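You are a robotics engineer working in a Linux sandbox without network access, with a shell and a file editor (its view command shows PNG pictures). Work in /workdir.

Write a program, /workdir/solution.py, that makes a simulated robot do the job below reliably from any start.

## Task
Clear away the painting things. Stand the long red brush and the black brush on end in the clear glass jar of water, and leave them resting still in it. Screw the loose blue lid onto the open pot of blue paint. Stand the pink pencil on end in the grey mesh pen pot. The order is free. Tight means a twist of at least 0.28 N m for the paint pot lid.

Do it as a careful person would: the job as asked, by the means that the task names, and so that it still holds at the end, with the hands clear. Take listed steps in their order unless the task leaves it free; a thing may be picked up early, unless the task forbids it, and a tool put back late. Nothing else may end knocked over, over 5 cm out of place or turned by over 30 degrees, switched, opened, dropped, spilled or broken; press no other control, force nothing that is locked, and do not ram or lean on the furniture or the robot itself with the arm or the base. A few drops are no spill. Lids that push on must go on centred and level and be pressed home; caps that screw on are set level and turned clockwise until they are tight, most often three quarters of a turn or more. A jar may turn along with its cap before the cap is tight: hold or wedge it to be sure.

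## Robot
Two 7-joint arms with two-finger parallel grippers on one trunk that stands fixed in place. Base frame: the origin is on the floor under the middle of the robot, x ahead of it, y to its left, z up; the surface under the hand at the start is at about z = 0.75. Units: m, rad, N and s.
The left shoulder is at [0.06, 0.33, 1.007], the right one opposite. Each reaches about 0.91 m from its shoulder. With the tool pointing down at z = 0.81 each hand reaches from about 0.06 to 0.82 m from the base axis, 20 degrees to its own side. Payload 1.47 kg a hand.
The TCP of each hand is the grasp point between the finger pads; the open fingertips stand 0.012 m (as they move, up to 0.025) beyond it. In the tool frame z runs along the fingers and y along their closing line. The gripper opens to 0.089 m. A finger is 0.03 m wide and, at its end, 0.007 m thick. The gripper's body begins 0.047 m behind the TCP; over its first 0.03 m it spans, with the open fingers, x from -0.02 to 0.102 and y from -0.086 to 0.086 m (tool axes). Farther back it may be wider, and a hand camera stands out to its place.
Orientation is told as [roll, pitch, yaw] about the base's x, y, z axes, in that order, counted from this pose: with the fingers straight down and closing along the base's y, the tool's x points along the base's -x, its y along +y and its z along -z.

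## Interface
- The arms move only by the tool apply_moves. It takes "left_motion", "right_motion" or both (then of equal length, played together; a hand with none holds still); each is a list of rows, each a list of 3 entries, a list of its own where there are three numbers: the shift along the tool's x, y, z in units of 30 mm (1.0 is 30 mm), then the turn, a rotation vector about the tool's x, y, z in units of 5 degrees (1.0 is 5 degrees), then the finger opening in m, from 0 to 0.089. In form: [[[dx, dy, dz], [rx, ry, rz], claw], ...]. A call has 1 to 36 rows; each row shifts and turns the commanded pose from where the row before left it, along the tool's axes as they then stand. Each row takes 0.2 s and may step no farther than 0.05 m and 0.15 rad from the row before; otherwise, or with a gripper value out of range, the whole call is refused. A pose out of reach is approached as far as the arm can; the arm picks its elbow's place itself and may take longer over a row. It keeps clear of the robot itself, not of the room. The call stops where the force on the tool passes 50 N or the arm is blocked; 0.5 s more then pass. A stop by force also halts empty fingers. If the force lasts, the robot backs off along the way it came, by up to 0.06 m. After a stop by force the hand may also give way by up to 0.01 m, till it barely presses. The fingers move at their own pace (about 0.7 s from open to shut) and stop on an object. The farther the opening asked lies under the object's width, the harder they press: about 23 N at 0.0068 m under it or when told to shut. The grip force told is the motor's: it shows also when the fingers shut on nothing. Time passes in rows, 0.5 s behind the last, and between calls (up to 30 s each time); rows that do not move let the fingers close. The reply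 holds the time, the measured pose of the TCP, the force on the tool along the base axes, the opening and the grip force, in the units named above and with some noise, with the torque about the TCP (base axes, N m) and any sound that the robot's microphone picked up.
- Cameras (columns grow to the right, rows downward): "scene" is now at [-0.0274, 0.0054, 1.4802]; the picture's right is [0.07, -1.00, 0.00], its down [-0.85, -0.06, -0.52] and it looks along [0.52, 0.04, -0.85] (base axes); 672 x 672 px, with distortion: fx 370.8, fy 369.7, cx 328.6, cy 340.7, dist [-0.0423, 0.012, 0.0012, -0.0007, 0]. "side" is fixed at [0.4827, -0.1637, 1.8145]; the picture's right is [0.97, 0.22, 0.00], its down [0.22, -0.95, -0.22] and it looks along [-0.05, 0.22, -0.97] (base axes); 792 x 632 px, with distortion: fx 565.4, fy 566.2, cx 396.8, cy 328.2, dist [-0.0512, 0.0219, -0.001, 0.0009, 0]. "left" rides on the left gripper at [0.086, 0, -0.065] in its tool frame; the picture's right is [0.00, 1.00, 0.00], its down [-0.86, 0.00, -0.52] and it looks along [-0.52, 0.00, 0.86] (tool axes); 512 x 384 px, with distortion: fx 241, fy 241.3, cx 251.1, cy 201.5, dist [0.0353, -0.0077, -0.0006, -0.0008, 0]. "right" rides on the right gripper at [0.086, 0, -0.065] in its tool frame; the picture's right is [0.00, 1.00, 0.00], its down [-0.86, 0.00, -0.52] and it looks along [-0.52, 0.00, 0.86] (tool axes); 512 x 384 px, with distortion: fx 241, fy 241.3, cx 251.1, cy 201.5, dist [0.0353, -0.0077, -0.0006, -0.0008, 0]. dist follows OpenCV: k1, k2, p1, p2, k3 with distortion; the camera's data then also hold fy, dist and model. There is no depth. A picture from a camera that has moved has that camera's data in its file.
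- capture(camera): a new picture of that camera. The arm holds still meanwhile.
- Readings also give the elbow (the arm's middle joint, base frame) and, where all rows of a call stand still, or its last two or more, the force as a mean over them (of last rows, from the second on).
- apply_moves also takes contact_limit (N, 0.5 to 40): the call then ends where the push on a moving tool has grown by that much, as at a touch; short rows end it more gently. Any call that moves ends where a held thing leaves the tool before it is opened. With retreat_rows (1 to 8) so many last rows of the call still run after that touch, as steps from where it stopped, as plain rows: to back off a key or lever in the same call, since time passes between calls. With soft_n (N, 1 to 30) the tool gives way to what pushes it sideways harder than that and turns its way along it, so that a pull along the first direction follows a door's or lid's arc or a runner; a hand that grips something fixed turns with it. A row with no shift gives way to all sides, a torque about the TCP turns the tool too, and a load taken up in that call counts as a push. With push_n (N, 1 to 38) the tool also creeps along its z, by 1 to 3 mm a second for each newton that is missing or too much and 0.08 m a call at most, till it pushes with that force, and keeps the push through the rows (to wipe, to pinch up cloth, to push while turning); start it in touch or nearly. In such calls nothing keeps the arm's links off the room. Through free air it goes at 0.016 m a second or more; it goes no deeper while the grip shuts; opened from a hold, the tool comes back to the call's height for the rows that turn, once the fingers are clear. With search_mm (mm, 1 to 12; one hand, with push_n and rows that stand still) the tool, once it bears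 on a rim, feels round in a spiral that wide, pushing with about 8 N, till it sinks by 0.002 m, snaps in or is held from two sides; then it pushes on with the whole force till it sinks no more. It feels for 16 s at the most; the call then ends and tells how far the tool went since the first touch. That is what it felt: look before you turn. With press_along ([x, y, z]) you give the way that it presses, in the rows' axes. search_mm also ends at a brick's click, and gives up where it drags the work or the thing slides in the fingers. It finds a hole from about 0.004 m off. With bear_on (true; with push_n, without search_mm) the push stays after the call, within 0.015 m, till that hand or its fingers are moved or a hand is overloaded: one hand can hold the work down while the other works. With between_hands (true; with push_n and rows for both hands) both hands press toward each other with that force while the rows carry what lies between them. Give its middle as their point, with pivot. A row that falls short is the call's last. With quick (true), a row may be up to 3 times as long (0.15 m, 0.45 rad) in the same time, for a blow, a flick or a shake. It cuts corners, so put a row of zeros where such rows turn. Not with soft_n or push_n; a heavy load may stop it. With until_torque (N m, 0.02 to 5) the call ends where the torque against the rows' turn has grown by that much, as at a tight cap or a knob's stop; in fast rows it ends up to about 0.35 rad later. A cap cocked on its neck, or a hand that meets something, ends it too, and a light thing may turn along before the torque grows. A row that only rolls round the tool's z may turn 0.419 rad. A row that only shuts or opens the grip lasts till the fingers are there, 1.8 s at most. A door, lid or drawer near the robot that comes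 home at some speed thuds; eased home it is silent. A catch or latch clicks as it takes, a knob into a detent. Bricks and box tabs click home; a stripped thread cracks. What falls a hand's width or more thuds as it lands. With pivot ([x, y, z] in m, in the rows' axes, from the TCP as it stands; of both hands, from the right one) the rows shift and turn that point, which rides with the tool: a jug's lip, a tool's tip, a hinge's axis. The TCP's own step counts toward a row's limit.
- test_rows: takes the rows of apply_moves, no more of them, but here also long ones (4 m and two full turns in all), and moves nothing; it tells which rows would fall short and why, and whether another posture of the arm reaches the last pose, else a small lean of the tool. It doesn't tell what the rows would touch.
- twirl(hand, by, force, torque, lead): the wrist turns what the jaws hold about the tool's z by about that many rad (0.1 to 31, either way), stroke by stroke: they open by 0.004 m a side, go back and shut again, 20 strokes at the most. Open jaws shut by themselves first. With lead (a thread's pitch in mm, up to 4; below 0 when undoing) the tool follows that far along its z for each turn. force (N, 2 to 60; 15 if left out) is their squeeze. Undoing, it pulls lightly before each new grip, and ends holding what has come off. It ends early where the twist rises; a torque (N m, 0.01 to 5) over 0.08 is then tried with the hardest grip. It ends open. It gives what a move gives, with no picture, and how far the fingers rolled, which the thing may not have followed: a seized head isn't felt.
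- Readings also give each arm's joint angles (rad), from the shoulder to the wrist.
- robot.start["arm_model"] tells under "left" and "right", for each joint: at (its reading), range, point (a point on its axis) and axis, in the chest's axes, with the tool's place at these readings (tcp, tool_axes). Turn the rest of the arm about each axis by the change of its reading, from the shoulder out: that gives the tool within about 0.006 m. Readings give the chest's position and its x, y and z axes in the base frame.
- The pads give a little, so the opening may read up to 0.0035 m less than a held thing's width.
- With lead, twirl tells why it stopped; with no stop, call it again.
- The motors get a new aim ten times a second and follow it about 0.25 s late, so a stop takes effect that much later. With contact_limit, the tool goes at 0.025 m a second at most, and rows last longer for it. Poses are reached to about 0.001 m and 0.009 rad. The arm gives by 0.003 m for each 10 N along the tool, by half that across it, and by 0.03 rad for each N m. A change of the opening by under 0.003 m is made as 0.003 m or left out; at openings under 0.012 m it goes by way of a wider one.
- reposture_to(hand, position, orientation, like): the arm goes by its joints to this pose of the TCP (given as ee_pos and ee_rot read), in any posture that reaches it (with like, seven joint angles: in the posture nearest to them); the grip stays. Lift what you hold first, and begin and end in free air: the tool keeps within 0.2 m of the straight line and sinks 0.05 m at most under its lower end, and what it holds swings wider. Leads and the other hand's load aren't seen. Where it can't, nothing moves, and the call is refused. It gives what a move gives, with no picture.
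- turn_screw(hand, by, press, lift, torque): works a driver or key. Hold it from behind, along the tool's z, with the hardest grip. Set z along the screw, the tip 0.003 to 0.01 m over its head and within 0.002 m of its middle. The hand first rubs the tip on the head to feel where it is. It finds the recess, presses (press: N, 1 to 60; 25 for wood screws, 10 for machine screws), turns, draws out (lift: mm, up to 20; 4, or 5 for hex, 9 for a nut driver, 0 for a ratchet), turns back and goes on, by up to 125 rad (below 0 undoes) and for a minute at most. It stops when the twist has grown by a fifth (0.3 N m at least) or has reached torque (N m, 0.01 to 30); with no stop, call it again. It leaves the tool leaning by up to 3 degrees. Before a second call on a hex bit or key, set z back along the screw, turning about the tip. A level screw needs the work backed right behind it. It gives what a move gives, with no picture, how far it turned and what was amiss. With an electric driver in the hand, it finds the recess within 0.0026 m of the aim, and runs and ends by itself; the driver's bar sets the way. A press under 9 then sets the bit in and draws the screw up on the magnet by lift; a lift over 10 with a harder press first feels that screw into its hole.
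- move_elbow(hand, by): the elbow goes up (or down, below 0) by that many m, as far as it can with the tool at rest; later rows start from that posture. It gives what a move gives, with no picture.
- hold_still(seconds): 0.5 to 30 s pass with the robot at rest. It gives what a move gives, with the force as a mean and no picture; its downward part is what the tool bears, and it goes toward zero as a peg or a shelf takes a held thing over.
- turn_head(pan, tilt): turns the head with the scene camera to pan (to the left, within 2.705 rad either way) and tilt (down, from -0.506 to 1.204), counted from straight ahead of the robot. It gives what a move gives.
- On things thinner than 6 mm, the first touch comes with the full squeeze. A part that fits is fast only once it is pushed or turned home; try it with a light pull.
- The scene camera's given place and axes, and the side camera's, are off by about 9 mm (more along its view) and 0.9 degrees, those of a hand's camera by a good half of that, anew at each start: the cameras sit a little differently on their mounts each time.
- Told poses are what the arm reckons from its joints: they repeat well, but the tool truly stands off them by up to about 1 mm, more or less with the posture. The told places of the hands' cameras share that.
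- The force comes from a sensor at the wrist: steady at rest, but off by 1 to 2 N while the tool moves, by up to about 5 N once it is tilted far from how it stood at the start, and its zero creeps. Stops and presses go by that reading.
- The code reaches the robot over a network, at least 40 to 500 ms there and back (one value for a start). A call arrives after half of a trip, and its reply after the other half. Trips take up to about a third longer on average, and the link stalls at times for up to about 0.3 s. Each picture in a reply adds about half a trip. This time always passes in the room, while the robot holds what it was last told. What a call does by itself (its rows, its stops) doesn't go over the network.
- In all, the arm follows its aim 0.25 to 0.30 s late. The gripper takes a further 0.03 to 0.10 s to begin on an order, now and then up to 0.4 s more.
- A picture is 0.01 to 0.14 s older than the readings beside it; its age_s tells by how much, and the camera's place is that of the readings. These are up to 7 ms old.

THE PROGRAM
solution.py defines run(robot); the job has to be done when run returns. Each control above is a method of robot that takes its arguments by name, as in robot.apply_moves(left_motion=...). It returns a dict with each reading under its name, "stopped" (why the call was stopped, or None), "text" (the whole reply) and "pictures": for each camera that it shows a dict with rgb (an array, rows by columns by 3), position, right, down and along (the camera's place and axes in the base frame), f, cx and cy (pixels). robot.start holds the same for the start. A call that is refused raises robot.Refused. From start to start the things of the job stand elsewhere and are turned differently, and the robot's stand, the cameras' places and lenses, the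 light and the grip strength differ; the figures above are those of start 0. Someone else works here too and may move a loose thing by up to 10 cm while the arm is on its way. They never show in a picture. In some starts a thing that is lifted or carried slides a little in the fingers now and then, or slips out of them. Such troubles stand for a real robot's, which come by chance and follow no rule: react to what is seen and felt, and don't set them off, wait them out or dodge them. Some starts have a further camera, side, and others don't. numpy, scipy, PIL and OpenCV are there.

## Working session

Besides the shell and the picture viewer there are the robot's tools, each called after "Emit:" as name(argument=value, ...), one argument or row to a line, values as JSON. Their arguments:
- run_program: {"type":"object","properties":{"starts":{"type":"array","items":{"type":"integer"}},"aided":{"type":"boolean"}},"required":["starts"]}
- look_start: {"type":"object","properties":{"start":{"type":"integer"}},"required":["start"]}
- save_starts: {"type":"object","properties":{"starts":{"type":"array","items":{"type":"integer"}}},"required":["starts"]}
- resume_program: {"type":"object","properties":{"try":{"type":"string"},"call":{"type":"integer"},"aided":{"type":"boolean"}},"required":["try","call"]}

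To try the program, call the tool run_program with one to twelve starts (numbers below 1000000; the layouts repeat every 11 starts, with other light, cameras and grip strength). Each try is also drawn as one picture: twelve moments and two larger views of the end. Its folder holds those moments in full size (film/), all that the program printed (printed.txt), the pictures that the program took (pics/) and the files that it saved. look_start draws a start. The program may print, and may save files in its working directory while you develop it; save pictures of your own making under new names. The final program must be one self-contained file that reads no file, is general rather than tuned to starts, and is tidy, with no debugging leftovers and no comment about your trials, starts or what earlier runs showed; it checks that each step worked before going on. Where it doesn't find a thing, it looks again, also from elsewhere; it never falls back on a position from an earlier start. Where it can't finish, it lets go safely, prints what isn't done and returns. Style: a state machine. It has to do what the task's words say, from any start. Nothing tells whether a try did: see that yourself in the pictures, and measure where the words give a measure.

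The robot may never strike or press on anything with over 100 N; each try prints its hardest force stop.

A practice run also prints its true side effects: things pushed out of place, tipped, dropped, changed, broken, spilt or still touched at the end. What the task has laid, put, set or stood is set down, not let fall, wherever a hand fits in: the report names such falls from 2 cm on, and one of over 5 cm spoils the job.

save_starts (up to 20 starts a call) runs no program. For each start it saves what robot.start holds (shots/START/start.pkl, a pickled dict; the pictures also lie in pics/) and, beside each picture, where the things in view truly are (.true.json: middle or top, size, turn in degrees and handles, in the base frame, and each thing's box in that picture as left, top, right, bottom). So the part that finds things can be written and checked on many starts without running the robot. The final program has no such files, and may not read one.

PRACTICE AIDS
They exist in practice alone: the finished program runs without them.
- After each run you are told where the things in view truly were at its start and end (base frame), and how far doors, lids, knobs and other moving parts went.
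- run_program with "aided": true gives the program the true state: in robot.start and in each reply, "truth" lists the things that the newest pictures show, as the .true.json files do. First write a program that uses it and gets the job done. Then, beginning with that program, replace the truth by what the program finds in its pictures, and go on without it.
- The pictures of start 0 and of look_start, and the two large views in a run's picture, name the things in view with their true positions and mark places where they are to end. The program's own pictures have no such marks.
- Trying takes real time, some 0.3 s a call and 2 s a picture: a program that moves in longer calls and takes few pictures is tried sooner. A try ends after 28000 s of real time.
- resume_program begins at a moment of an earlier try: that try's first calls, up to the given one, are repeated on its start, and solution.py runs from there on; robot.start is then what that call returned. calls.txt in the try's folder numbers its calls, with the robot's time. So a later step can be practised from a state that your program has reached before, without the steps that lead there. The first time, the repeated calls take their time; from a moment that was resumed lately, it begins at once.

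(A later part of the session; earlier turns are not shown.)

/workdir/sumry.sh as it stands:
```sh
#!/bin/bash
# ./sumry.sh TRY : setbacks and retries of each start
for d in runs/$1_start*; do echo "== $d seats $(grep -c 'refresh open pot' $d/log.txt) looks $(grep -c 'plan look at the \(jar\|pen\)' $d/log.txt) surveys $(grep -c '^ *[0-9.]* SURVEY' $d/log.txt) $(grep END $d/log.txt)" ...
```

Emit:
run_program(
  starts=[23,24,26,27,28,29,30,31,32,33],
  aided=true,
)

```text
start 23: the program ran to its end; ended at 806 s after 432 calls; force stops 0; side effects: none; picture: runs/016_start23/film.png
truly, at the start (base frame, m): art brush middle [0.589, 0.292, 0.755], turned -98.0 degrees; rinsing jar middle [0.496, -0.029, 0.794], turned -99.0 degrees; paste brush middle [0.503, -0.431, 0.754], turned -5.0 degrees; paint pot middle [0.642, 0.085, 0.775], turned 152.0 degrees; coloured pencil middle [0.697, -0.035, 0.753], turned -33.0 degrees; pen pot middle [0.566, -0.221, 0.799], turned -149.0 degrees; paint pot lid middle [0.5, 0.15, 0.756], turned -90.0 degrees
truly, at the end (base frame, m): art brush middle [0.525, -0.034, 0.852], turned 160.0 degrees; rinsing jar middle [0.496, -0.029, 0.794], turned -99.0 degrees; paste brush middle [0.512, -0.038, 0.831], turned 155.0 degrees; paint pot middle [0.635, 0.082, 0.775], turned 131.0 degrees; coloured pencil middle [0.566, -0.213, 0.815], turned -97.0 degrees; pen pot middle [0.566, -0.221, 0.799], turned -149.0 degrees
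truly, parts that move: black binder clip upper wire turns from 0 (shut) to 160 (open) degrees: -0 at the start, -0 to -0 on the way, -0 at the end; black binder clip jaw turns from 0 (shut) to 38 (open) degrees: -0 at the start, -0 to -0 on the way, -0 at the end; black binder clip lower wire turns from 0 (shut) to 160 (open) degrees: -0 at the start, -0 to -0 on the way, -0 at the end; hot glue rod slides from 0 (shut) to 45 (open) mm: 0 at the start, 0 to 0 on the way, 0 at the end; glue gun switch slides from 0 (shut) to 8 (open) mm: 0 at the start, 0 to 0 on the way, 0 at the end; glue gun trigger slides from 0 (shut) to 10 (open) mm: -0 at the start, -0 to -0 on the way, -0 at the end
the lid is tight at a twist of 0.49 N m
CHOOSE: did not find what it takes to stand the black brush in the jar
CHOOSE: did not find what it takes to stand the black brush in the jar
CHOOSE: did not find what it takes to stand the black brush in the jar
CHOOSE: did not find what it takes to stand the black brush in the jar
CHOOSE: did not find what it takes to stand the black brush in the jar
done: screw the lid tight onto the paint pot
done: stand the pencil in the pen pot
NOT DONE: stand the black brush in the jar
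done: stand the red brush in the jar

start 24: the program ran to its end; ended at 340 s after 226 calls; force stops 0; side effects: none; picture: runs/016_start24/film.png
truly, at the start (base frame, m): art brush middle [0.624, 0.241, 0.755], turned 137.0 degrees; rinsing jar middle [0.669, -0.089, 0.794], turned 104.0 degrees; paste brush middle [0.63, -0.512, 0.754], turned -43.0 degrees; paint pot middle [0.555, -0.061, 0.775], turned 73.0 degrees; coloured pencil middle [0.746, -0.196, 0.753], turned -27.0 degrees; pen pot middle [0.604, -0.33, 0.799], turned -2.0 degrees
truly, at the end (base frame, m): art brush middle [0.68, -0.116, 0.851], turned 120.0 degrees; rinsing jar middle [0.669, -0.089, 0.794], turned 104.0 degrees; paste brush middle [0.675, -0.072, 0.831], turned -100.0 degrees; paint pot middle [0.556, -0.066, 0.775], turned 38.0 degrees; coloured pencil middle [0.609, -0.324, 0.815], turned -119.0 degrees; pen pot middle [0.604, -0.33, 0.799], turned -2.0 degrees
truly, parts that move: black binder clip jaw turns from 0 (shut) to 38 (open) degrees: -0 at the start, -0 to -0 on the way, -0 at the end; black binder clip upper wire turns from 0 (shut) to 160 (open) degrees: -0 at the start, -0 to -0 on the way, -0 at the end; black binder clip lower wire turns from 0 (shut) to 160 (open) degrees: -0 at the start, -0 to -0 on the way, -0 at the end; hot glue rod slides from 0 (shut) to 45 (open) mm: 0 at the start, 0 to 0 on the way, 0 at the end; glue gun switch slides from 0 (shut) to 8 (open) mm: 0 at the start, 0 to 0 on the way, 0 at the end; glue gun trigger slides from 0 (shut) to 10 (open) mm: -0 at the start, -0 to -0 on the way, -0 at the end
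the lid is tight at a twist of 0.48 N m
done: screw the lid tight onto the paint pot
done: stand the pencil in the pen pot
done: stand the black brush in the jar
done: stand the red brush in the jar

start 26: the program ran to its end; ended at 718 s after 395 calls; force stops 0; side effects: none; picture: runs/016_start26/film.png
truly, at the start (base frame, m): art brush middle [0.595, 0.184, 0.755], turned -14.0 degrees; rinsing jar middle [0.506, -0.05, 0.794], turned -168.0 degrees; paste brush middle [0.641, -0.309, 0.754], turned 35.0 degrees; paint pot middle [0.68, 0.031, 0.775], turned 68.0 degrees; coloured pencil middle [0.724, -0.159, 0.753], turned 3.0 degrees; pen pot middle [0.499, -0.211, 0.799], turned -76.0 degrees; paint pot lid middle [0.55, 0.1, 0.756], turned -90.0 degrees
truly, at the end (base frame, m): art brush middle [0.528, -0.07, 0.851], turned 129.0 degrees; rinsing jar middle [0.506, -0.05, 0.794], turned -168.0 degrees; paste brush middle [0.515, -0.067, 0.831], turned 134.0 degrees; paint pot middle [0.684, 0.026, 0.775], turned 40.0 degrees; coloured pencil middle [0.503, -0.203, 0.815], turned -102.0 degrees; pen pot middle [0.499, -0.211, 0.799], turned -76.0 degrees
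truly, parts that move: black binder clip jaw turns from 0 (shut) to 38 (open) degrees: -0 at the start, -0 to -0 on the way, -0 at the end; black binder clip upper wire turns from 0 (shut) to 160 (open) degrees: -0 at the start, -0 to -0 on the way, -0 at the end; black binder clip lower wire turns from 0 (shut) to 160 (open) degrees: -0 at the start, -0 to -0 on the way, -0 at the end; hot glue rod slides from 0 (shut) to 45 (open) mm: 0 at the start, 0 to 0 on the way, 0 at the end; glue gun switch slides from 0 (shut) to 8 (open) mm: 0 at the start, 0 to 0 on the way, 0 at the end
the lid is tight at a twist of 0.46 N m
CHOOSE: did not find what it takes to stand the black brush in the jar
CHOOSE: did not find what it takes to stand the black brush in the jar
CHOOSE: did not find what it takes to stand the black brush in the jar
CHOOSE: did not find what it takes to stand the black brush in the jar
CHOOSE: did not find what it takes to stand the black brush in the jar
done: screw the lid tight onto the paint pot
done: stand the pencil in the pen pot
NOT DONE: stand the black brush in the jar
done: stand the red brush in the jar

start 27: the program ran to its end; ended at 386 s after 254 calls; force stops 0; side effects: none; picture: runs/016_start27/film.png
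truly, at the start (base frame, m): art brush middle [0.538, 0.423, 0.755], turned 93.0 degrees; rinsing jar middle [0.601, 0.029, 0.794], turned 52.0 degrees; paste brush middle [0.446, -0.266, 0.754], turned -133.0 degrees; paint pot middle [0.462, 0.041, 0.775], turned 93.0 degrees; coloured pencil middle [0.693, -0.139, 0.753], turned 5.0 degrees; pen pot middle [0.441, -0.092, 0.799], turned -64.0 degrees; paint pot lid middle [0.5, 0.2, 0.756], turned -90.0 degrees
truly, at the end (base frame, m): art brush middle [0.586, 0.004, 0.852], turned 70.0 degrees; rinsing jar middle [0.601, 0.029, 0.794], turned 52.0 degrees; paste brush middle [0.608, 0.045, 0.831], turned -105.0 degrees; paint pot middle [0.464, 0.037, 0.775], turned 78.0 degrees; coloured pencil middle [0.442, -0.084, 0.815], turned -81.0 degrees; pen pot middle [0.441, -0.092, 0.799], turned -64.0 degrees
truly, parts that move: black binder clip upper wire turns from 0 (shut) to 160 (open) degrees: -0 at the start, -0 to -0 on the way, -0 at the end; black binder clip jaw turns from 0 (shut) to 38 (open) degrees: -0 at the start, -0 to -0 on the way, -0 at the end; black binder clip lower wire turns from 0 (shut) to 160 (open) degrees: -0 at the start, -0 to -0 on the way, -0 at the end; hot glue rod slides from 0 (shut) to 45 (open) mm: 0 at the start, 0 to 0 on the way, 0 at the end
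the lid is tight at a twist of 0.49 N m
done: screw the lid tight onto the paint pot
done: stand the pencil in the pen pot
done: stand the black brush in the jar
done: stand the red brush in the jar

start 28: the program ran to its end; ended at 795 s after 405 calls; force stops 0; side effects: none; picture: runs/016_start28/film.png
truly, at the start (base frame, m): art brush middle [0.656, 0.194, 0.755], turned -4.0 degrees; rinsing jar middle [0.533, -0.192, 0.794], turned 69.0 degrees; paste brush middle [0.517, -0.507, 0.754], turned -15.0 degrees; paint pot middle [0.529, -0.029, 0.775], turned 31.0 degrees; coloured pencil middle [0.752, -0.223, 0.753], turned 66.0 degrees; pen pot middle [0.607, -0.412, 0.799], turned 81.0 degrees
truly, at the end (base frame, m): art brush middle [0.56, -0.203, 0.853], turned 140.0 degrees; rinsing jar middle [0.533, -0.192, 0.794], turned 69.0 degrees; paste brush middle [0.548, -0.203, 0.831], turned 142.0 degrees; paint pot middle [0.531, -0.034, 0.775], turned 14.0 degrees; coloured pencil middle [0.611, -0.42, 0.815], turned 117.0 degrees; pen pot middle [0.607, -0.412, 0.799], turned 81.0 degrees
truly, parts that move: black binder clip jaw turns from 0 (shut) to 38 (open) degrees: -0 at the start, -0 to -0 on the way, -0 at the end; black binder clip upper wire turns from 0 (shut) to 160 (open) degrees: -0 at the start, -0 to -0 on the way, -0 at the end; black binder clip lower wire turns from 0 (shut) to 160 (open) degrees: -0 at the start, -0 to -0 on the way, -0 at the end; hot glue rod slides from 0 (shut) to 45 (open) mm: 0 at the start, 0 to 0 on the way, 0 at the end; glue gun switch slides from 0 (shut) to 8 (open) mm: 0 at the start, 0 to 0 on the way, 0 at the end; glue gun trigger slides from 0 (shut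) to 10 (open) mm: -0 at the start, -0 to -0 on the way, -0 at the end
the lid is tight at a twist of 0.49 N m
CHOOSE: did not find what it takes to stand the black brush in the jar
CHOOSE: did not find what it takes to stand the black brush in the jar
CHOOSE: did not find what it takes to stand the black brush in the jar
CHOOSE: did not find what it takes to stand the black brush in the jar
CHOOSE: did not find what it takes to stand the black brush in the jar
done: screw the lid tight onto the paint pot
done: stand the pencil in the pen pot
NOT DONE: stand the black brush in the jar
done: stand the red brush in the jar

start 29: the program ran to its end; ended at 766 s after 389 calls; force stops 0; side effects: none; picture: runs/016_start29/film.png
truly, at the start (base frame, m): art brush middle [0.589, 0.325, 0.755], turned 140.0 degrees; rinsing jar middle [0.541, 0.112, 0.794], turned -32.0 degrees; paste brush middle [0.349, -0.348, 0.754], turned 99.0 degrees; paint pot middle [0.375, 0.041, 0.775], turned -140.0 degrees; coloured pencil middle [0.6, -0.134, 0.753], turned -138.0 degrees; pen pot middle [0.421, -0.175, 0.799], turned 29.0 degrees; paint pot lid middle [0.45, 0.15, 0.756], turned -90.0 degrees; paper slide middle [0.706, 0.113, 0.761], its own corners [[0.65, 0.158, 0.758], [0.635, 0.123, 0.758], [0.744, 0.082, 0.75], [0.755, 0.107, 0.75]], 75% lying open; paper swim ring middle [0.635, -0.265, 0.75], its own corners [[0.624, -0.254, 0.75], [0.624, -0.276, 0.75], [0.646, -0.276, 0.75], [0.646, -0.254, 0.75]], 100% lying open
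truly, at the end (base frame, m): art brush middle [0.57, 0.112, 0.851], turned -171.0 degrees; rinsing jar middle [0.541, 0.112, 0.794], turned -32.0 degrees; paste brush middle [0.559, 0.118, 0.831], turned -172.0 degrees; paint pot middle [0.376, 0.04, 0.775], turned -152.0 degrees; coloured pencil middle [0.425, -0.183, 0.817], turned -58.0 degrees; pen pot middle [0.421, -0.174, 0.799], turned 29.0 degrees
truly, parts that move: black binder clip upper wire turns from 0 (shut) to 160 (open) degrees: -0 at the start, -0 to -0 on the way, -0 at the end; black binder clip jaw turns from 0 (shut) to 38 (open) degrees: -0 at the start, -0 to -0 on the way, -0 at the end; black binder clip lower wire turns from 0 (shut) to 160 (open) degrees: -0 at the start, -0 to -0 on the way, -0 at the end; hot glue rod slides from 0 (shut) to 45 (open) mm: 0 at the start, 0 to 0 on the way, 0 at the end
the lid is tight at a twist of 0.52 N m
CHOOSE: did not find what it takes to stand the black brush in the jar
CHOOSE: did not find what it takes to stand the black brush in the jar
CHOOSE: did not find what it takes to stand the black brush in the jar
CHOOSE: did not find what it takes to stand the black brush in the jar
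CHOOSE: did not find what it takes to stand the black brush in the jar
done: screw the lid tight onto the paint pot
done: stand the pencil in the pen pot
NOT DONE: stand the black brush in the jar
done: stand the red brush in the jar

start 30: the program ran to its end; ended at 408 s after 237 calls; force stops 0; side effects: none; picture: runs/016_start30/film.png
truly, at the start (base frame, m): art brush middle [0.516, 0.374, 0.755], turned -162.0 degrees; rinsing jar middle [0.548, 0.021, 0.794], turned -39.0 degrees; paste brush middle [0.371, -0.052, 0.754], turned 53.0 degrees; paint pot middle [0.392, 0.093, 0.775], turned 125.0 degrees; coloured pencil middle [0.605, -0.087, 0.753], turned 2.0 degrees; pen pot middle [0.457, -0.271, 0.799], turned 2.0 degrees; paint pot lid middle [0.45, 0.2, 0.756], turned -90.0 degrees
truly, at the end (base frame, m): art brush middle [0.539, -0.006, 0.851], turned 76.0 degrees; rinsing jar middle [0.548, 0.021, 0.794], turned -39.0 degrees; paste brush middle [0.55, 0.002, 0.831], turned 77.0 degrees; paint pot middle [0.39, 0.087, 0.775], turned 92.0 degrees; coloured pencil middle [0.457, -0.263, 0.815], turned -98.0 degrees; pen pot middle [0.457, -0.271, 0.799], turned 2.0 degrees
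truly, parts that move: black binder clip upper wire turns from 0 (shut) to 160 (open) degrees: -0 at the start, -0 to -0 on the way, -0 at the end; black binder clip jaw turns from 0 (shut) to 38 (open) degrees: -0 at the start, -0 to -0 on the way, -0 at the end; black binder clip lower wire turns from 0 (shut) to 160 (open) degrees: -0 at the start, -0 to -0 on the way, -0 at the end; hot glue rod slides from 0 (shut) to 45 (open) mm: 0 at the start, 0 to 0 on the way, 0 at the end; glue gun switch slides from 0 (shut) to 8 (open) mm: 0 at the start, 0 to 0 on the way, 0 at the end
the lid is tight at a twist of 0.45 N m
done: screw the lid tight onto the paint pot
done: stand the pencil in the pen pot
done: stand the black brush in the jar
done: stand the red brush in the jar

start 31: the program ran to its end; ended at 343 s after 243 calls; force stops 0; side effects: none; picture: runs/016_start31/film.png
truly, at the start (base frame, m): art brush middle [0.544, 0.334, 0.755], turned 170.0 degrees; rinsing jar middle [0.631, 0.051, 0.794], turned 174.0 degrees; paste brush middle [0.531, -0.249, 0.754], turned 71.0 degrees; paint pot middle [0.483, 0.069, 0.775], turned 36.0 degrees; coloured pencil middle [0.673, -0.076, 0.753], turned 60.0 degrees; pen pot middle [0.376, -0.125, 0.799], turned 66.0 degrees; paint pot lid middle [0.45, 0.2, 0.756], turned -90.0 degrees
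truly, at the end (base frame, m): art brush middle [0.654, 0.034, 0.851], turned 147.0 degrees; rinsing jar middle [0.631, 0.051, 0.794], turned 173.0 degrees; paste brush middle [0.65, 0.048, 0.832], turned 151.0 degrees; paint pot middle [0.484, 0.067, 0.775], turned 30.0 degrees; coloured pencil middle [0.382, -0.131, 0.815], turned 122.0 degrees; pen pot middle [0.376, -0.125, 0.799], turned 66.0 degrees
truly, parts that move: black binder clip upper wire turns from 0 (shut) to 160 (open) degrees: -0 at the start, -0 to -0 on the way, -0 at the end; black binder clip jaw turns from 0 (shut) to 38 (open) degrees: -0 at the start, -0 to -0 on the way, -0 at the end; black binder clip lower wire turns from 0 (shut) to 160 (open) degrees: -0 at the start, -0 to -0 on the way, -0 at the end; hot glue rod slides from 0 (shut) to 45 (open) mm: 0 at the start, 0 to 0 on the way, 0 at the end; glue gun switch slides from 0 (shut) to 8 (open) mm: 0 at the start, 0 to 0 on the way, 0 at the end
the lid is tight at a twist of 0.43 N m
TAKE_STICK: the left arm was stopped: stopped in row 4 (left hand): the held thing left the tool; the commanded pose is now the measured one
done: screw the lid tight onto the paint pot
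done: stand the pencil in the pen pot
done: stand the black brush in the jar
done: stand the red brush in the jar

start 32: the program ran to its end; ended at 428 s after 228 calls; force stops 0; side effects: none; picture: runs/016_start32/film.png
truly, at the start (base frame, m): art brush middle [0.444, 0.431, 0.755], turned -44.0 degrees; rinsing jar middle [0.501, 0.025, 0.794], turned 127.0 degrees; paste brush middle [0.644, -0.319, 0.754], turned -178.0 degrees; paint pot middle [0.639, 0.13, 0.775], turned 135.0 degrees; coloured pencil middle [0.656, -0.124, 0.753], turned 136.0 degrees; pen pot middle [0.486, -0.323, 0.799], turned -103.0 degrees; paint pot lid middle [0.5, 0.2, 0.756], turned -90.0 degrees
truly, at the end (base frame, m): art brush middle [0.5, 0.054, 0.852], turned -98.0 degrees; rinsing jar middle [0.501, 0.025, 0.794], turned 127.0 degrees; paste brush middle [0.508, 0.042, 0.831], turned -105.0 degrees; paint pot middle [0.642, 0.129, 0.775], turned 108.0 degrees; coloured pencil middle [0.489, -0.313, 0.817], turned 80.0 degrees; pen pot middle [0.486, -0.323, 0.799], turned -103.0 degrees
truly, parts that move: black binder clip upper wire turns from 0 (shut) to 160 (open) degrees: -0 at the start, -0 to -0 on the way, -0 at the end; black binder clip jaw turns from 0 (shut) to 38 (open) degrees: -0 at the start, -0 to -0 on the way, -0 at the end; black binder clip lower wire turns from 0 (shut) to 160 (open) degrees: -0 at the start, -0 to -0 on the way, -0 at the end; hot glue rod slides from 0 (shut) to 45 (open) mm: 0 at the start, 0 to 0 on the way, 0 at the end; glue gun trigger slides from 0 (shut) to 10 (open) mm: -0 at the start, -0 to -0 on the way, -0 at the end
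the lid is tight at a twist of 0.49 N m
done: screw the lid tight onto the paint pot
done: stand the pencil in the pen pot
done: stand the black brush in the jar
done: stand the red brush in the jar

start 33: the program ran to its end; ended at 667 s after 346 calls; force stops 0; side effects: none; picture: runs/016_start33/film.png
truly, at the start (base frame, m): art brush middle [0.508, 0.383, 0.755], turned 42.0 degrees; rinsing jar middle [0.44, 0.105, 0.794], turned 127.0 degrees; paste brush middle [0.569, -0.177, 0.754], turned 178.0 degrees; paint pot middle [0.689, 0.089, 0.775], turned 27.0 degrees; coloured pencil middle [0.718, -0.114, 0.753], turned -123.0 degrees; pen pot middle [0.574, -0.26, 0.799], turned -142.0 degrees; paint pot lid middle [0.5, 0.2, 0.756], turned -90.0 degrees
truly, at the end (base frame, m): art brush middle [0.429, 0.132, 0.852], turned -83.0 degrees; rinsing jar middle [0.44, 0.105, 0.794], turned 127.0 degrees; paste brush middle [0.438, 0.123, 0.831], turned -81.0 degrees; paint pot middle [0.694, 0.086, 0.775], turned 14.0 degrees; coloured pencil middle [0.582, -0.267, 0.817], turned -59.0 degrees; pen pot middle [0.574, -0.26, 0.799], turned -142.0 degrees
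truly, parts that move: black binder clip upper wire turns from 0 (shut) to 160 (open) degrees: -0 at the start, -0 to -0 on the way, -0 at the end; black binder clip jaw turns from 0 (shut) to 38 (open) degrees: -0 at the start, -0 to -0 on the way, -0 at the end; black binder clip lower wire turns from 0 (shut) to 160 (open) degrees: -0 at the start, -0 to -0 on the way, -0 at the end; hot glue rod slides from 0 (shut) to 45 (open) mm: 0 at the start, 0 to 0 on the way, 0 at the end; glue gun switch slides from 0 (shut) to 8 (open) mm: 0 at the start, 0 to 0 on the way, 0 at the end
the lid is tight at a twist of 0.47 N m
CHOOSE: did not find what it takes to screw the lid tight onto the paint pot
the lid is tight at a twist of 0.51 N m
CHOOSE: did not find what it takes to stand the black brush in the jar
done: screw the lid tight onto the paint pot
done: stand the pencil in the pen pot
done: stand the black brush in the jar
done: stand the red brush in the jar
```

```bash
cd /workdir && ls src exp v runs | head -120 && wc -l src/*.py
```

```text
exp:
common.py
e1.py
e10.py
e2.py
e3.py
e4.py
e5.py
e6.py
e7.py
e8.py
e9.py
lib.py
stub.py
trace.py

runs:
002_start0
003_start0
004_start0
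005_start0
005_start1
005_start2
006_start0
007_start1
008_start1
009_start1
010_start1
011_start1
012_start2
012_start7
013_start7
014_start11
014_start12
014_start14
014_start15
014_start16
014_start17
014_start18
014_start19
014_start20
014_start21
015_start22
015_start25
016_start23
016_start24
016_start26
016_start27
016_start28
016_start29
016_start30
016_start31
016_start32
016_start33

src:
10_geometry.py
20_robot.py
30_scene.py
40_view.py
50_finding.py
55_stickfinding.py
57_reading.py
60_eyes.py
70_handling.py
75_lid.py
80_sticks.py
90_machine.py

v:
R.pkl
a.png
b.png
m1.py
m2.py
m3.py
m4.py
m5.py
m6.py
o1.txt
o2.txt
sh.py
t_held.py
t_lying.py
t_mount.py
t_round.py
t_scene.py
t_seat.py
t_stand.py
t_tune.py
  207 src/10_geometry.py
  169 src/20_robot.py
  236 src/30_scene.py
  128 src/40_view.py
  177 src/50_finding.py
  139 src/55_stickfinding.py
   61 src/57_reading.py
  119 src/60_eyes.py
   84 src/70_handling.py
  244 src/75_lid.py
  151 src/80_sticks.py
  154 src/90_machine.py
 1869 total
```

```bash
cd /workdir && ./sumry.sh 016
```

```text
== runs/016_start23 seats 4 looks 3 surveys 7  806.0 END cpu 187
 297.7    refused reposture_to it found no way there; nothing moved
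 350.1    refused reposture_to it found no way there; nothing moved
 439.0 !! Setback('did not find what it takes to stand the black brush in the jar')
 509.1 !! Setback('did not find what it takes to stand the black brush in the jar')
 575.5 !! Setback('did not find what it takes to stand the black brush in the jar')
 645.6 !! Setback('did not find what it takes to stand the black brush in the jar')
 715.2 !! Setback('did not find what it takes to stand the black brush in the jar')
== runs/016_start24 seats 1 looks 3 surveys 2  340.0 END cpu 27
== runs/016_start26 seats 1 looks 3 surveys 7  718.2 END cpu 184
 287.0    refused reposture_to it found no way there; nothing moved
 371.1 !! Setback('did not find what it takes to stand the black brush in the jar')
 435.4 !! Setback('did not find what it takes to stand the black brush in the jar')
 501.2 !! Setback('did not find what it takes to stand the black brush in the jar')
 566.3 !! Setback('did not find what it takes to stand the black brush in the jar')
 630.6 !! Setback('did not find what it takes to stand the black brush in the jar')
== runs/016_start27 seats 1 looks 3 surveys 2  385.6 END cpu 48
 284.7    refused reposture_to it found no way there; nothing moved
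 287.6    refused reposture_to it found no way there; nothing moved
== runs/016_start28 seats 1 looks 3 surveys 7  794.9 END cpu 186
 320.9    refused reposture_to it found no way there; nothing moved
 324.5    refused reposture_to it found no way there; nothing moved
 413.1 !! Setback('did not find what it takes to stand the black brush in the jar')
 488.1 !! Setback('did not find what it takes to stand the black brush in the jar')
 559.4 !! Setback('did not find what it takes to stand the black brush in the jar')
 629.1 !! Setback('did not find what it takes to stand the black brush in the jar')
 702.5 !! Setback('did not find what it takes to stand the black brush in the jar')
== runs/016_start29 seats 1 looks 3 surveys 7  765.9 END cpu 196
 382.7 !! Setback('did not find what it takes to stand the black brush in the jar')
 456.4 !! Setback('did not find what it takes to stand the black brush in the jar')
 530.9 !! Setback('did not find what it takes to stand the black brush in the jar')
 603.2 !! Setback('did not find what it takes to stand the black brush in the jar')
 669.8 !! Setback('did not find what it takes to stand the black brush in the jar')
== runs/016_start30 seats 1 looks 3 surveys 2  407.9 END cpu 34
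 324.8    refused reposture_to it found no way there; nothing moved
== runs/016_start31 seats 1 looks 3 surveys 3  342.9 END cpu 31
 243.1 !! Setback('the left arm was stopped: stopped in row 4 (left hand): the held thing left the tool; the commanded pose is now the measured one')
== runs/016_start32 seats 1 looks 3 surveys 2  427.6 END cpu 28
== runs/016_start33 seats 1 looks 3 surveys 6  667.1 END cpu 93
 251.5 SHIFT_STICK black brush call 144 cpu 14
 385.1    refused reposture_to it found no way there; nothing moved
 479.5 !! Setback('did not find what it takes to screw the lid tight onto the paint pot')
 614.5 !! Setback('did not find what it takes to stand the black brush in the jar')
```

```bash
cd /workdir && cat src/10_geometry.py src/20_robot.py
```

```text
"""Clears away the painting things: the lid is screwed onto the paint pot, the pencil
is stood in the pen pot and both brushes are stood, bristles down, in the jar."""
import enum
import functools
import itertools
import math
from collections import Counter, namedtuple

import cv2
import numpy as np
from scipy.optimize import least_squares
from scipy.spatial import cKDTree
from scipy.spatial.transform import Rotation
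from scipy.special import erf

# ---------------------------------------------------------------------------- geometry

HANDS = ("left", "right")
OTHER = {"left": "right", "right": "left"}
UP = np.array([0.0, 0.0, 1.0])
TOOL_DOWN = np.diag([-1.0, 1.0, -1.0])
TABLE = 0.75
WIDE_OPEN = 0.089
rad = math.radians


def unit(v):
    v = np.asarray(v, float)
    return v / np.linalg.norm(v, axis=-1, keepdims=True)


def heading(angle):
    return np.array([math.cos(angle), math.sin(angle), 0.0])


def around(step, first=0):
    """Angles all the way round, from degrees."""
    return np.radians(np.arange(first, first + 360, step))


def ring(centre, radius, count):
    angles = around(360 / count)
    return centre + radius * np.column_stack([np.cos(angles), np.sin(angles), np.zeros(count)])


def rotation(vector):
    return Rotation.from_rotvec(vector).as_matrix()


def rotation_vector(matrix):
    return Rotation.from_matrix(matrix).as_rotvec()


def tool_axes(z, x):
    """The orientation with the fingers along z and the camera towards x."""
    z = unit(z)
    x = unit(x - np.dot(x, z) * z)
    return np.column_stack([x, np.cross(z, x), z])


def at_height(xy, height):
    return np.array([xy[0], xy[1], TABLE + height])


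def segment_distance(points, a, b):
    along = np.clip(np.sum((points - a) * (b - a), axis=-1) / (np.sum((b - a) ** 2, axis=-1) + 1e-12), 0.0, 1.0)
    return np.linalg.norm(points - a - along[..., None] * (b - a), axis=-1)


class Pose(namedtuple("Pose", "p R")):
    """A place and the axes there, as the columns of R."""

    def world(self, local):
        return self.p + np.asarray(local) @ self.R.T

    def local(self, world):
        return (np.asarray(world) - self.p) @ self.R

    def shifted(self, by):
        return Pose(self.p + by, self.R)

    def turned(self, vector, about):
        turn = rotation(vector)
        return Pose(about + turn @ (self.p - about), turn @ self.R)

    def backed(self, by):
        return self.shifted(-by * self.R[:, 2])

    def gap(self, goal):
        return np.linalg.norm(goal.p - self.p), np.linalg.norm(rotation_vector(self.R.T @ goal.R))


def subdivide(poses, step, turn):
    """The poses with others put in between, no farther apart than step and turn."""
    path = [poses[0]]
    for a, b in zip(poses, poses[1:]):
        shift, turning = b.p - a.p, rotation_vector(a.R.T @ b.R)
        count = max(1, math.ceil(np.linalg.norm(shift) / step), math.ceil(np.linalg.norm(turning) / turn))
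        shares = np.arange(1, count + 1)[:, None] / count
        path += map(Pose, a.p + shares * shift, a.R @ rotation(shares * turning))
    return path


# --------------------------------------------------------------------- the robot's shape

FINGER_HALF_WIDTH = 0.016
LINK_BALLS, CAMERA_BALLS = 10, 6
CAMERA_PLACE = np.array([0.086, 0.0, -0.065])
CAMERA_AXES = np.column_stack([[0, 1, 0], unit([-0.857, 0, -0.515]), unit([-0.515, 0, 0.857])])


def fingertip(opening):
    """How far the fingertips stand beyond the TCP; the fingers swing on links."""
    return math.sqrt(0.055 ** 2 - (opening / 2 - 0.009) ** 2) - 0.0304


def balls(xs, ys, zs, radius):
    return [(x, y, z, radius) for x in xs for y in ys for z in zs]


def ball_chain(a, b, radius, count):
    return [(*point, radius) for point in np.linspace(a, b, count)]


@functools.lru_cache(maxsize=None)
def hand_balls(opening):
    """The hand as balls (x, y, z, radius) in the tool frame."""
    tip, half = fingertip(opening), opening / 2
    across = np.linspace(-0.0125, 0.0125, 4)
    shape = []
    for side in (-1, 1):
        knuckle = (0.0, side * (0.047 + 0.35 * opening), -0.038 - 0.34 * opening)
        shape += balls(across, [side * (half + 0.0035)], [tip - 0.0035, tip - 0.009], 0.0035)
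        shape += balls([-0.0095, 0, 0.0095], [side * (half + 0.0065)],
                       tip - np.array([0.017, 0.026, 0.035]), 0.0065)
        shape += balls([-0.006, 0.006], [side * (half + 0.008)], [tip - 0.047, tip - 0.06], 0.009)
        shape += ball_chain((0, side * (half + 0.012), tip - 0.046), knuckle, 0.008, 5)
        shape += ball_chain(knuckle, (0, side * 0.04, -0.085), 0.009, 4)
        shape += balls([-0.011, 0.011], side * np.array([0.009, 0.026, 0.043]), [-0.056], 0.01)
    for z, radius, reach in ((-0.07, 0.023, 0.029), (-0.09, 0.028, 0.023), (-0.115, 0.033, 0.016)):
        shape += balls([0], [-reach, 0, reach], [z], radius)
    shape += balls([0], [0], np.linspace(-0.145, -0.27, 6), 0.042)
    shape += [(0, 0.045, -0.165, 0.014)]
    shape += balls([-0.05], [-0.01, 0.01], [-0.087, -0.1, -0.113], 0.009)
    shape += ball_chain((0.035, 0, -0.12), (0.08, 0, -0.088), 0.008, 5)
    shape += [(0.093, 0, -0.077, 0.021)]
    return np.array(shape)


def place_balls(shape, p, R):
    """Balls of the tool frame in the base frame, for one pose or for many."""
    centres = np.asarray(p)[..., None, :] + shape[:, :3] @ np.swapaxes(R, -1, -2)
    radii = np.broadcast_to(shape[:, 3:], centres.shape[:-1] + (1,))
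    return np.concatenate([centres, radii], axis=-1)


class Kinematics:
    """One arm's joints. All methods work on many postures (rows of seven angles) at once."""

    def __init__(self, model, chest):
        self.zero = np.array(model["at"])
        self.low, self.high = np.array(model["range"]).T
        self.points = chest.world(model["point"])
        self.axes = unit(np.array(model["axis"]) @ chest.R.T)
        self.tool = Pose(chest.world(model["tcp"]), chest.R @ np.array(model["tool_axes"]).T)
        self.shoulder = self.points[0]

    def forward(self, postures):
        """Each joint's point and axis, and the tool's place and axes."""
        count = len(postures)
        turn, shift = np.tile(np.eye(3), (count, 1, 1)), np.zeros((count, 3))
        points, axes = np.empty((count, 7, 3)), np.empty((count, 7, 3))
        for j, (point, axis) in enumerate(zip(self.points, self.axes)):
            points[:, j], axes[:, j] = turn @ point + shift, turn @ axis
            angle = (postures[:, j] - self.zero[j])[:, None, None]
            cross = np.cross(np.eye(3), axis)
            turn = turn @ (np.eye(3) + np.sin(angle) * cross + (1 - np.cos(angle)) * (cross @ cross))
            shift = points[:, j] - turn @ point
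        return points, axes, turn @ self.tool.p + shift, turn @ self.tool.R

    def solve(self, p, R, postures, rounds):
        """Postures near the given ones that reach the poses, and which of them do."""
        for _ in range(rounds + 1):
            solved = postures
            points, axes, tcp, tool = self.forward(postures)
            error = np.hstack([p - tcp, 0.3 * rotation_vector(R @ np.swapaxes(tool, 1, 2))])
            slopes = np.concatenate([np.cross(axes, tcp[:, None] - points), 0.3 * axes], axis=2)
            normal = np.swapaxes(slopes, 1, 2) @ slopes + 2e-4 * np.eye(6)
            step = (slopes @ np.linalg.solve(normal, error[..., None]))[..., 0]
            step /= np.maximum(1.0, np.abs(step).max(axis=1, keepdims=True) / 0.6)
            postures = np.clip(postures + step, self.low, self.high)
        return solved, np.linalg.norm(error, axis=1) < 0.002

    def limit_margin(self, postures):
        return np.minimum(postures - self.low, self.high - postures).min(axis=-1)

    @staticmethod
    def link_balls(points, axes):
        """The upper arm, the forearm and the wrist as balls."""
        shoulder, elbow, wrist = points[:, 1], points[:, 3], points[:, 5]
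        forearm = wrist + axes[:, 4] * np.sum((elbow - wrist) * axes[:, 4], axis=1, keepdims=True)
        parts = [(shoulder + (elbow - shoulder) * s, 0.085) for s in (0.35, 0.7, 1.0)]
        parts += [(forearm + (wrist - forearm) * s, 0.068) for s in np.linspace(0, 0.8, 5)]
        parts += [(wrist + axes[:, 5] * s, 0.052) for s in (-0.035, 0.035)]
        return np.stack([np.column_stack([c, np.full(len(c), r)]) for c, r in parts], axis=1)


# ------------------------------------------------------------------------------- motion


class Setback(Exception):
    """A step did not go as planned; the state machine looks again and goes on from there."""


Load = namedtuple("Load", "name place balls")


class Arm:
    """Commands one arm and keeps its commanded pose, its finger opening and its load."""

    def __init__(self, body, name):
        start = body.readings
        self.body, self.robot, self.name = body, body.robot, name
        chest = Pose(np.array(start["chest position"]), np.array(start["chest axes"]).T)
        self.kinematics = Kinematics(start["arm_model"][name], chest)
        self.side = np.sign(self.kinematics.shoulder[1])
        self.aim = self.pose
        self.claw = WIDE_OPEN
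        self.load = None

    def read(self, key):
        return np.array(self.body.readings[f"{self.name}_{key}"])

    @property
    def pose(self):
        turn = Rotation.from_euler("xyz", self.read("ee_rot")).as_matrix()
        return Pose(self.read("ee_pos"), turn @ TOOL_DOWN)

    @property
    def posture(self):
        return self.read("joint angles")

    @property
    def opening(self):
        return float(self.read("opening"))

    def shape(self, opening=None):
        """The hand and what it holds, as balls in the tool frame."""
        hand = hand_balls(round(self.opening if opening is None else opening, 3))
        return hand if self.load is None else np.vstack([hand, self.load.balls])

    def holds(self):
        """Whether something stands between the fingers and keeps them from closing."""
        return self.opening > self.claw + 0.003

    def balls(self):
        """The whole arm as it stands, as balls in the base frame."""
        points, axes, _, _ = self.kinematics.forward(self.posture[None])
        return np.vstack([Kinematics.link_balls(points, axes)[0], place_balls(self.shape(), *self.pose)])

    def wrench_about(self, point):
        """The force on the tool and its torque about the point, as two rows."""
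        force = self.read("contact_force")
        return np.array([force, self.read("ft_torque") + np.cross(self.pose.p - point, force)])

    def _rows(self, path):
        return [[(a.local(b.p) / 0.03).tolist(), (rotation_vector(a.R.T @ b.R) / rad(5)).tolist(), self.claw]
                for a, b in zip(path, path[1:])]

    def _play(self, rows, **options):
        return self.body.note(self.robot.apply_moves(**{f"{self.name}_motion": rows}, **options))

    def reaches(self, *poses):
        rows = self._rows(subdivide([self.aim, *poses], 0.1, 0.4))
        return "fall short" not in self.robot.test_rows(**{f"{self.name}_motion": rows})["text"]

    def move(self, *poses, step=0.035, turn=0.13, **options):
        """Goes through the poses in straight lines. Returns why it stopped early, or None."""
        path = subdivide([self.aim, *poses], step, turn)
        for first in range(0, len(path) - 1, 36):
            part = path[first:first + 37]
            stopped = self._play(self._rows(part), **options)["stopped"]
            distance, angle = self.pose.gap(part[-1])
            on_course = distance < 0.004 and angle < 0.05
            self.aim = part[-1] if on_course and not stopped and "push_n" not in options else self.pose
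            if stopped:
                return stopped
            if not on_course and "push_n" not in options:
                return "fell short"
        return None

    def go(self, *poses, **options):
        """Like move, for a way that has to be free."""
        stopped = self.move(*poses, **options)
        if stopped == "fell short" and self.pose.gap(poses[-1])[0] < 0.015:
            stopped = self.move(poses[-1], **options)
        if stopped:
            raise Setback(f"the {self.name} arm was stopped: {stopped}")

    def settle(self, pose):
        """Goes to the pose and takes out what the arm is left short of it."""
        self.go(pose)
        for _ in range(3):
            error = pose.p - self.pose.p
            if np.linalg.norm(error[:2]) < 0.0002:
                break
            self.go(self.aim.shifted(error))

    def feel(self, *poses, step=0.002, force=2.0):
        """Goes slowly through the poses. Returns whether it touched something on the way."""
        return self.move(*poses, step=step, contact_limit=force) not in (None, "fell short")

    def touch_down(self, depth, force=1.5):
        """Goes down till the tool bears on something with that force, by the depth at most.

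        Returns where the push acts, as a level shift from the TCP, or None if nothing is met."""
        start = self.aim
        self.go(*[start] * 3)
        unloaded = self.wrench_about(self.pose.p)
        self.feel(start.shifted(-depth * UP), step=0.0012)
        for z in np.arange(self.aim.p[2] - 0.0006, start.p[2] - depth, -0.0006):
            self.go(*[Pose(np.append(start.p[:2], z), start.R)] * 3)
            push, torque = self.wrench_about(self.pose.p) - unloaded
            if push[2] > force:
                return np.cross(UP, torque) / push[2]
        return None

    def set_fingers(self, opening):
        self.claw = float(np.clip(opening, 0.0, WIDE_OPEN))
        self._play([[[0, 0, 0], [0, 0, 0], self.claw]] * 2)
        if self.pose.gap(self.aim)[0] > 0.003:
            self.aim = self.pose
        return self.opening

    def release(self, opening):
        self.load = None
        self.set_fingers(opening)

    def swing(self, posture, pose=None, halvings=2):
        """Goes by its joints to the posture, in parts if need be. Returns False if the robot refuses."""
        if pose is None:
            _, _, p, R = self.kinematics.forward(posture[None])
            pose = Pose(p[0], R[0])
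        angles = Rotation.from_matrix(pose.R @ TOOL_DOWN).as_euler("xyz")
        try:
            reply = self.robot.reposture_to(hand=self.name, position=pose.p.tolist(),
                                            orientation=angles.tolist(), like=posture.tolist())
        except self.robot.Refused:
            return (halvings > 0 and self.swing((self.posture + posture) / 2, None, halvings - 1)
                    and self.swing(posture, pose, halvings - 1))
        self.body.note(reply)
        distance, angle = self.pose.gap(pose)
        self.aim = pose if distance < 0.003 and angle < 0.03 else self.pose
        if reply["stopped"]:
            raise Setback(f"the {self.name} arm was stopped: {reply['stopped']}")
        return True


class Body:
    """The robot: its two arms and its newest readings."""

    def __init__(self, robot):
        self.robot, self.readings = robot, robot.start
        self.arms = {name: Arm(self, name) for name in HANDS}

    def note(self, reply):
        self.readings = reply
        return reply

    def other(self, arm):
        return self.arms[OTHER[arm.name]]

    def rest(self, seconds=0.5):
        self.note(self.robot.hold_still(seconds=seconds))
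```

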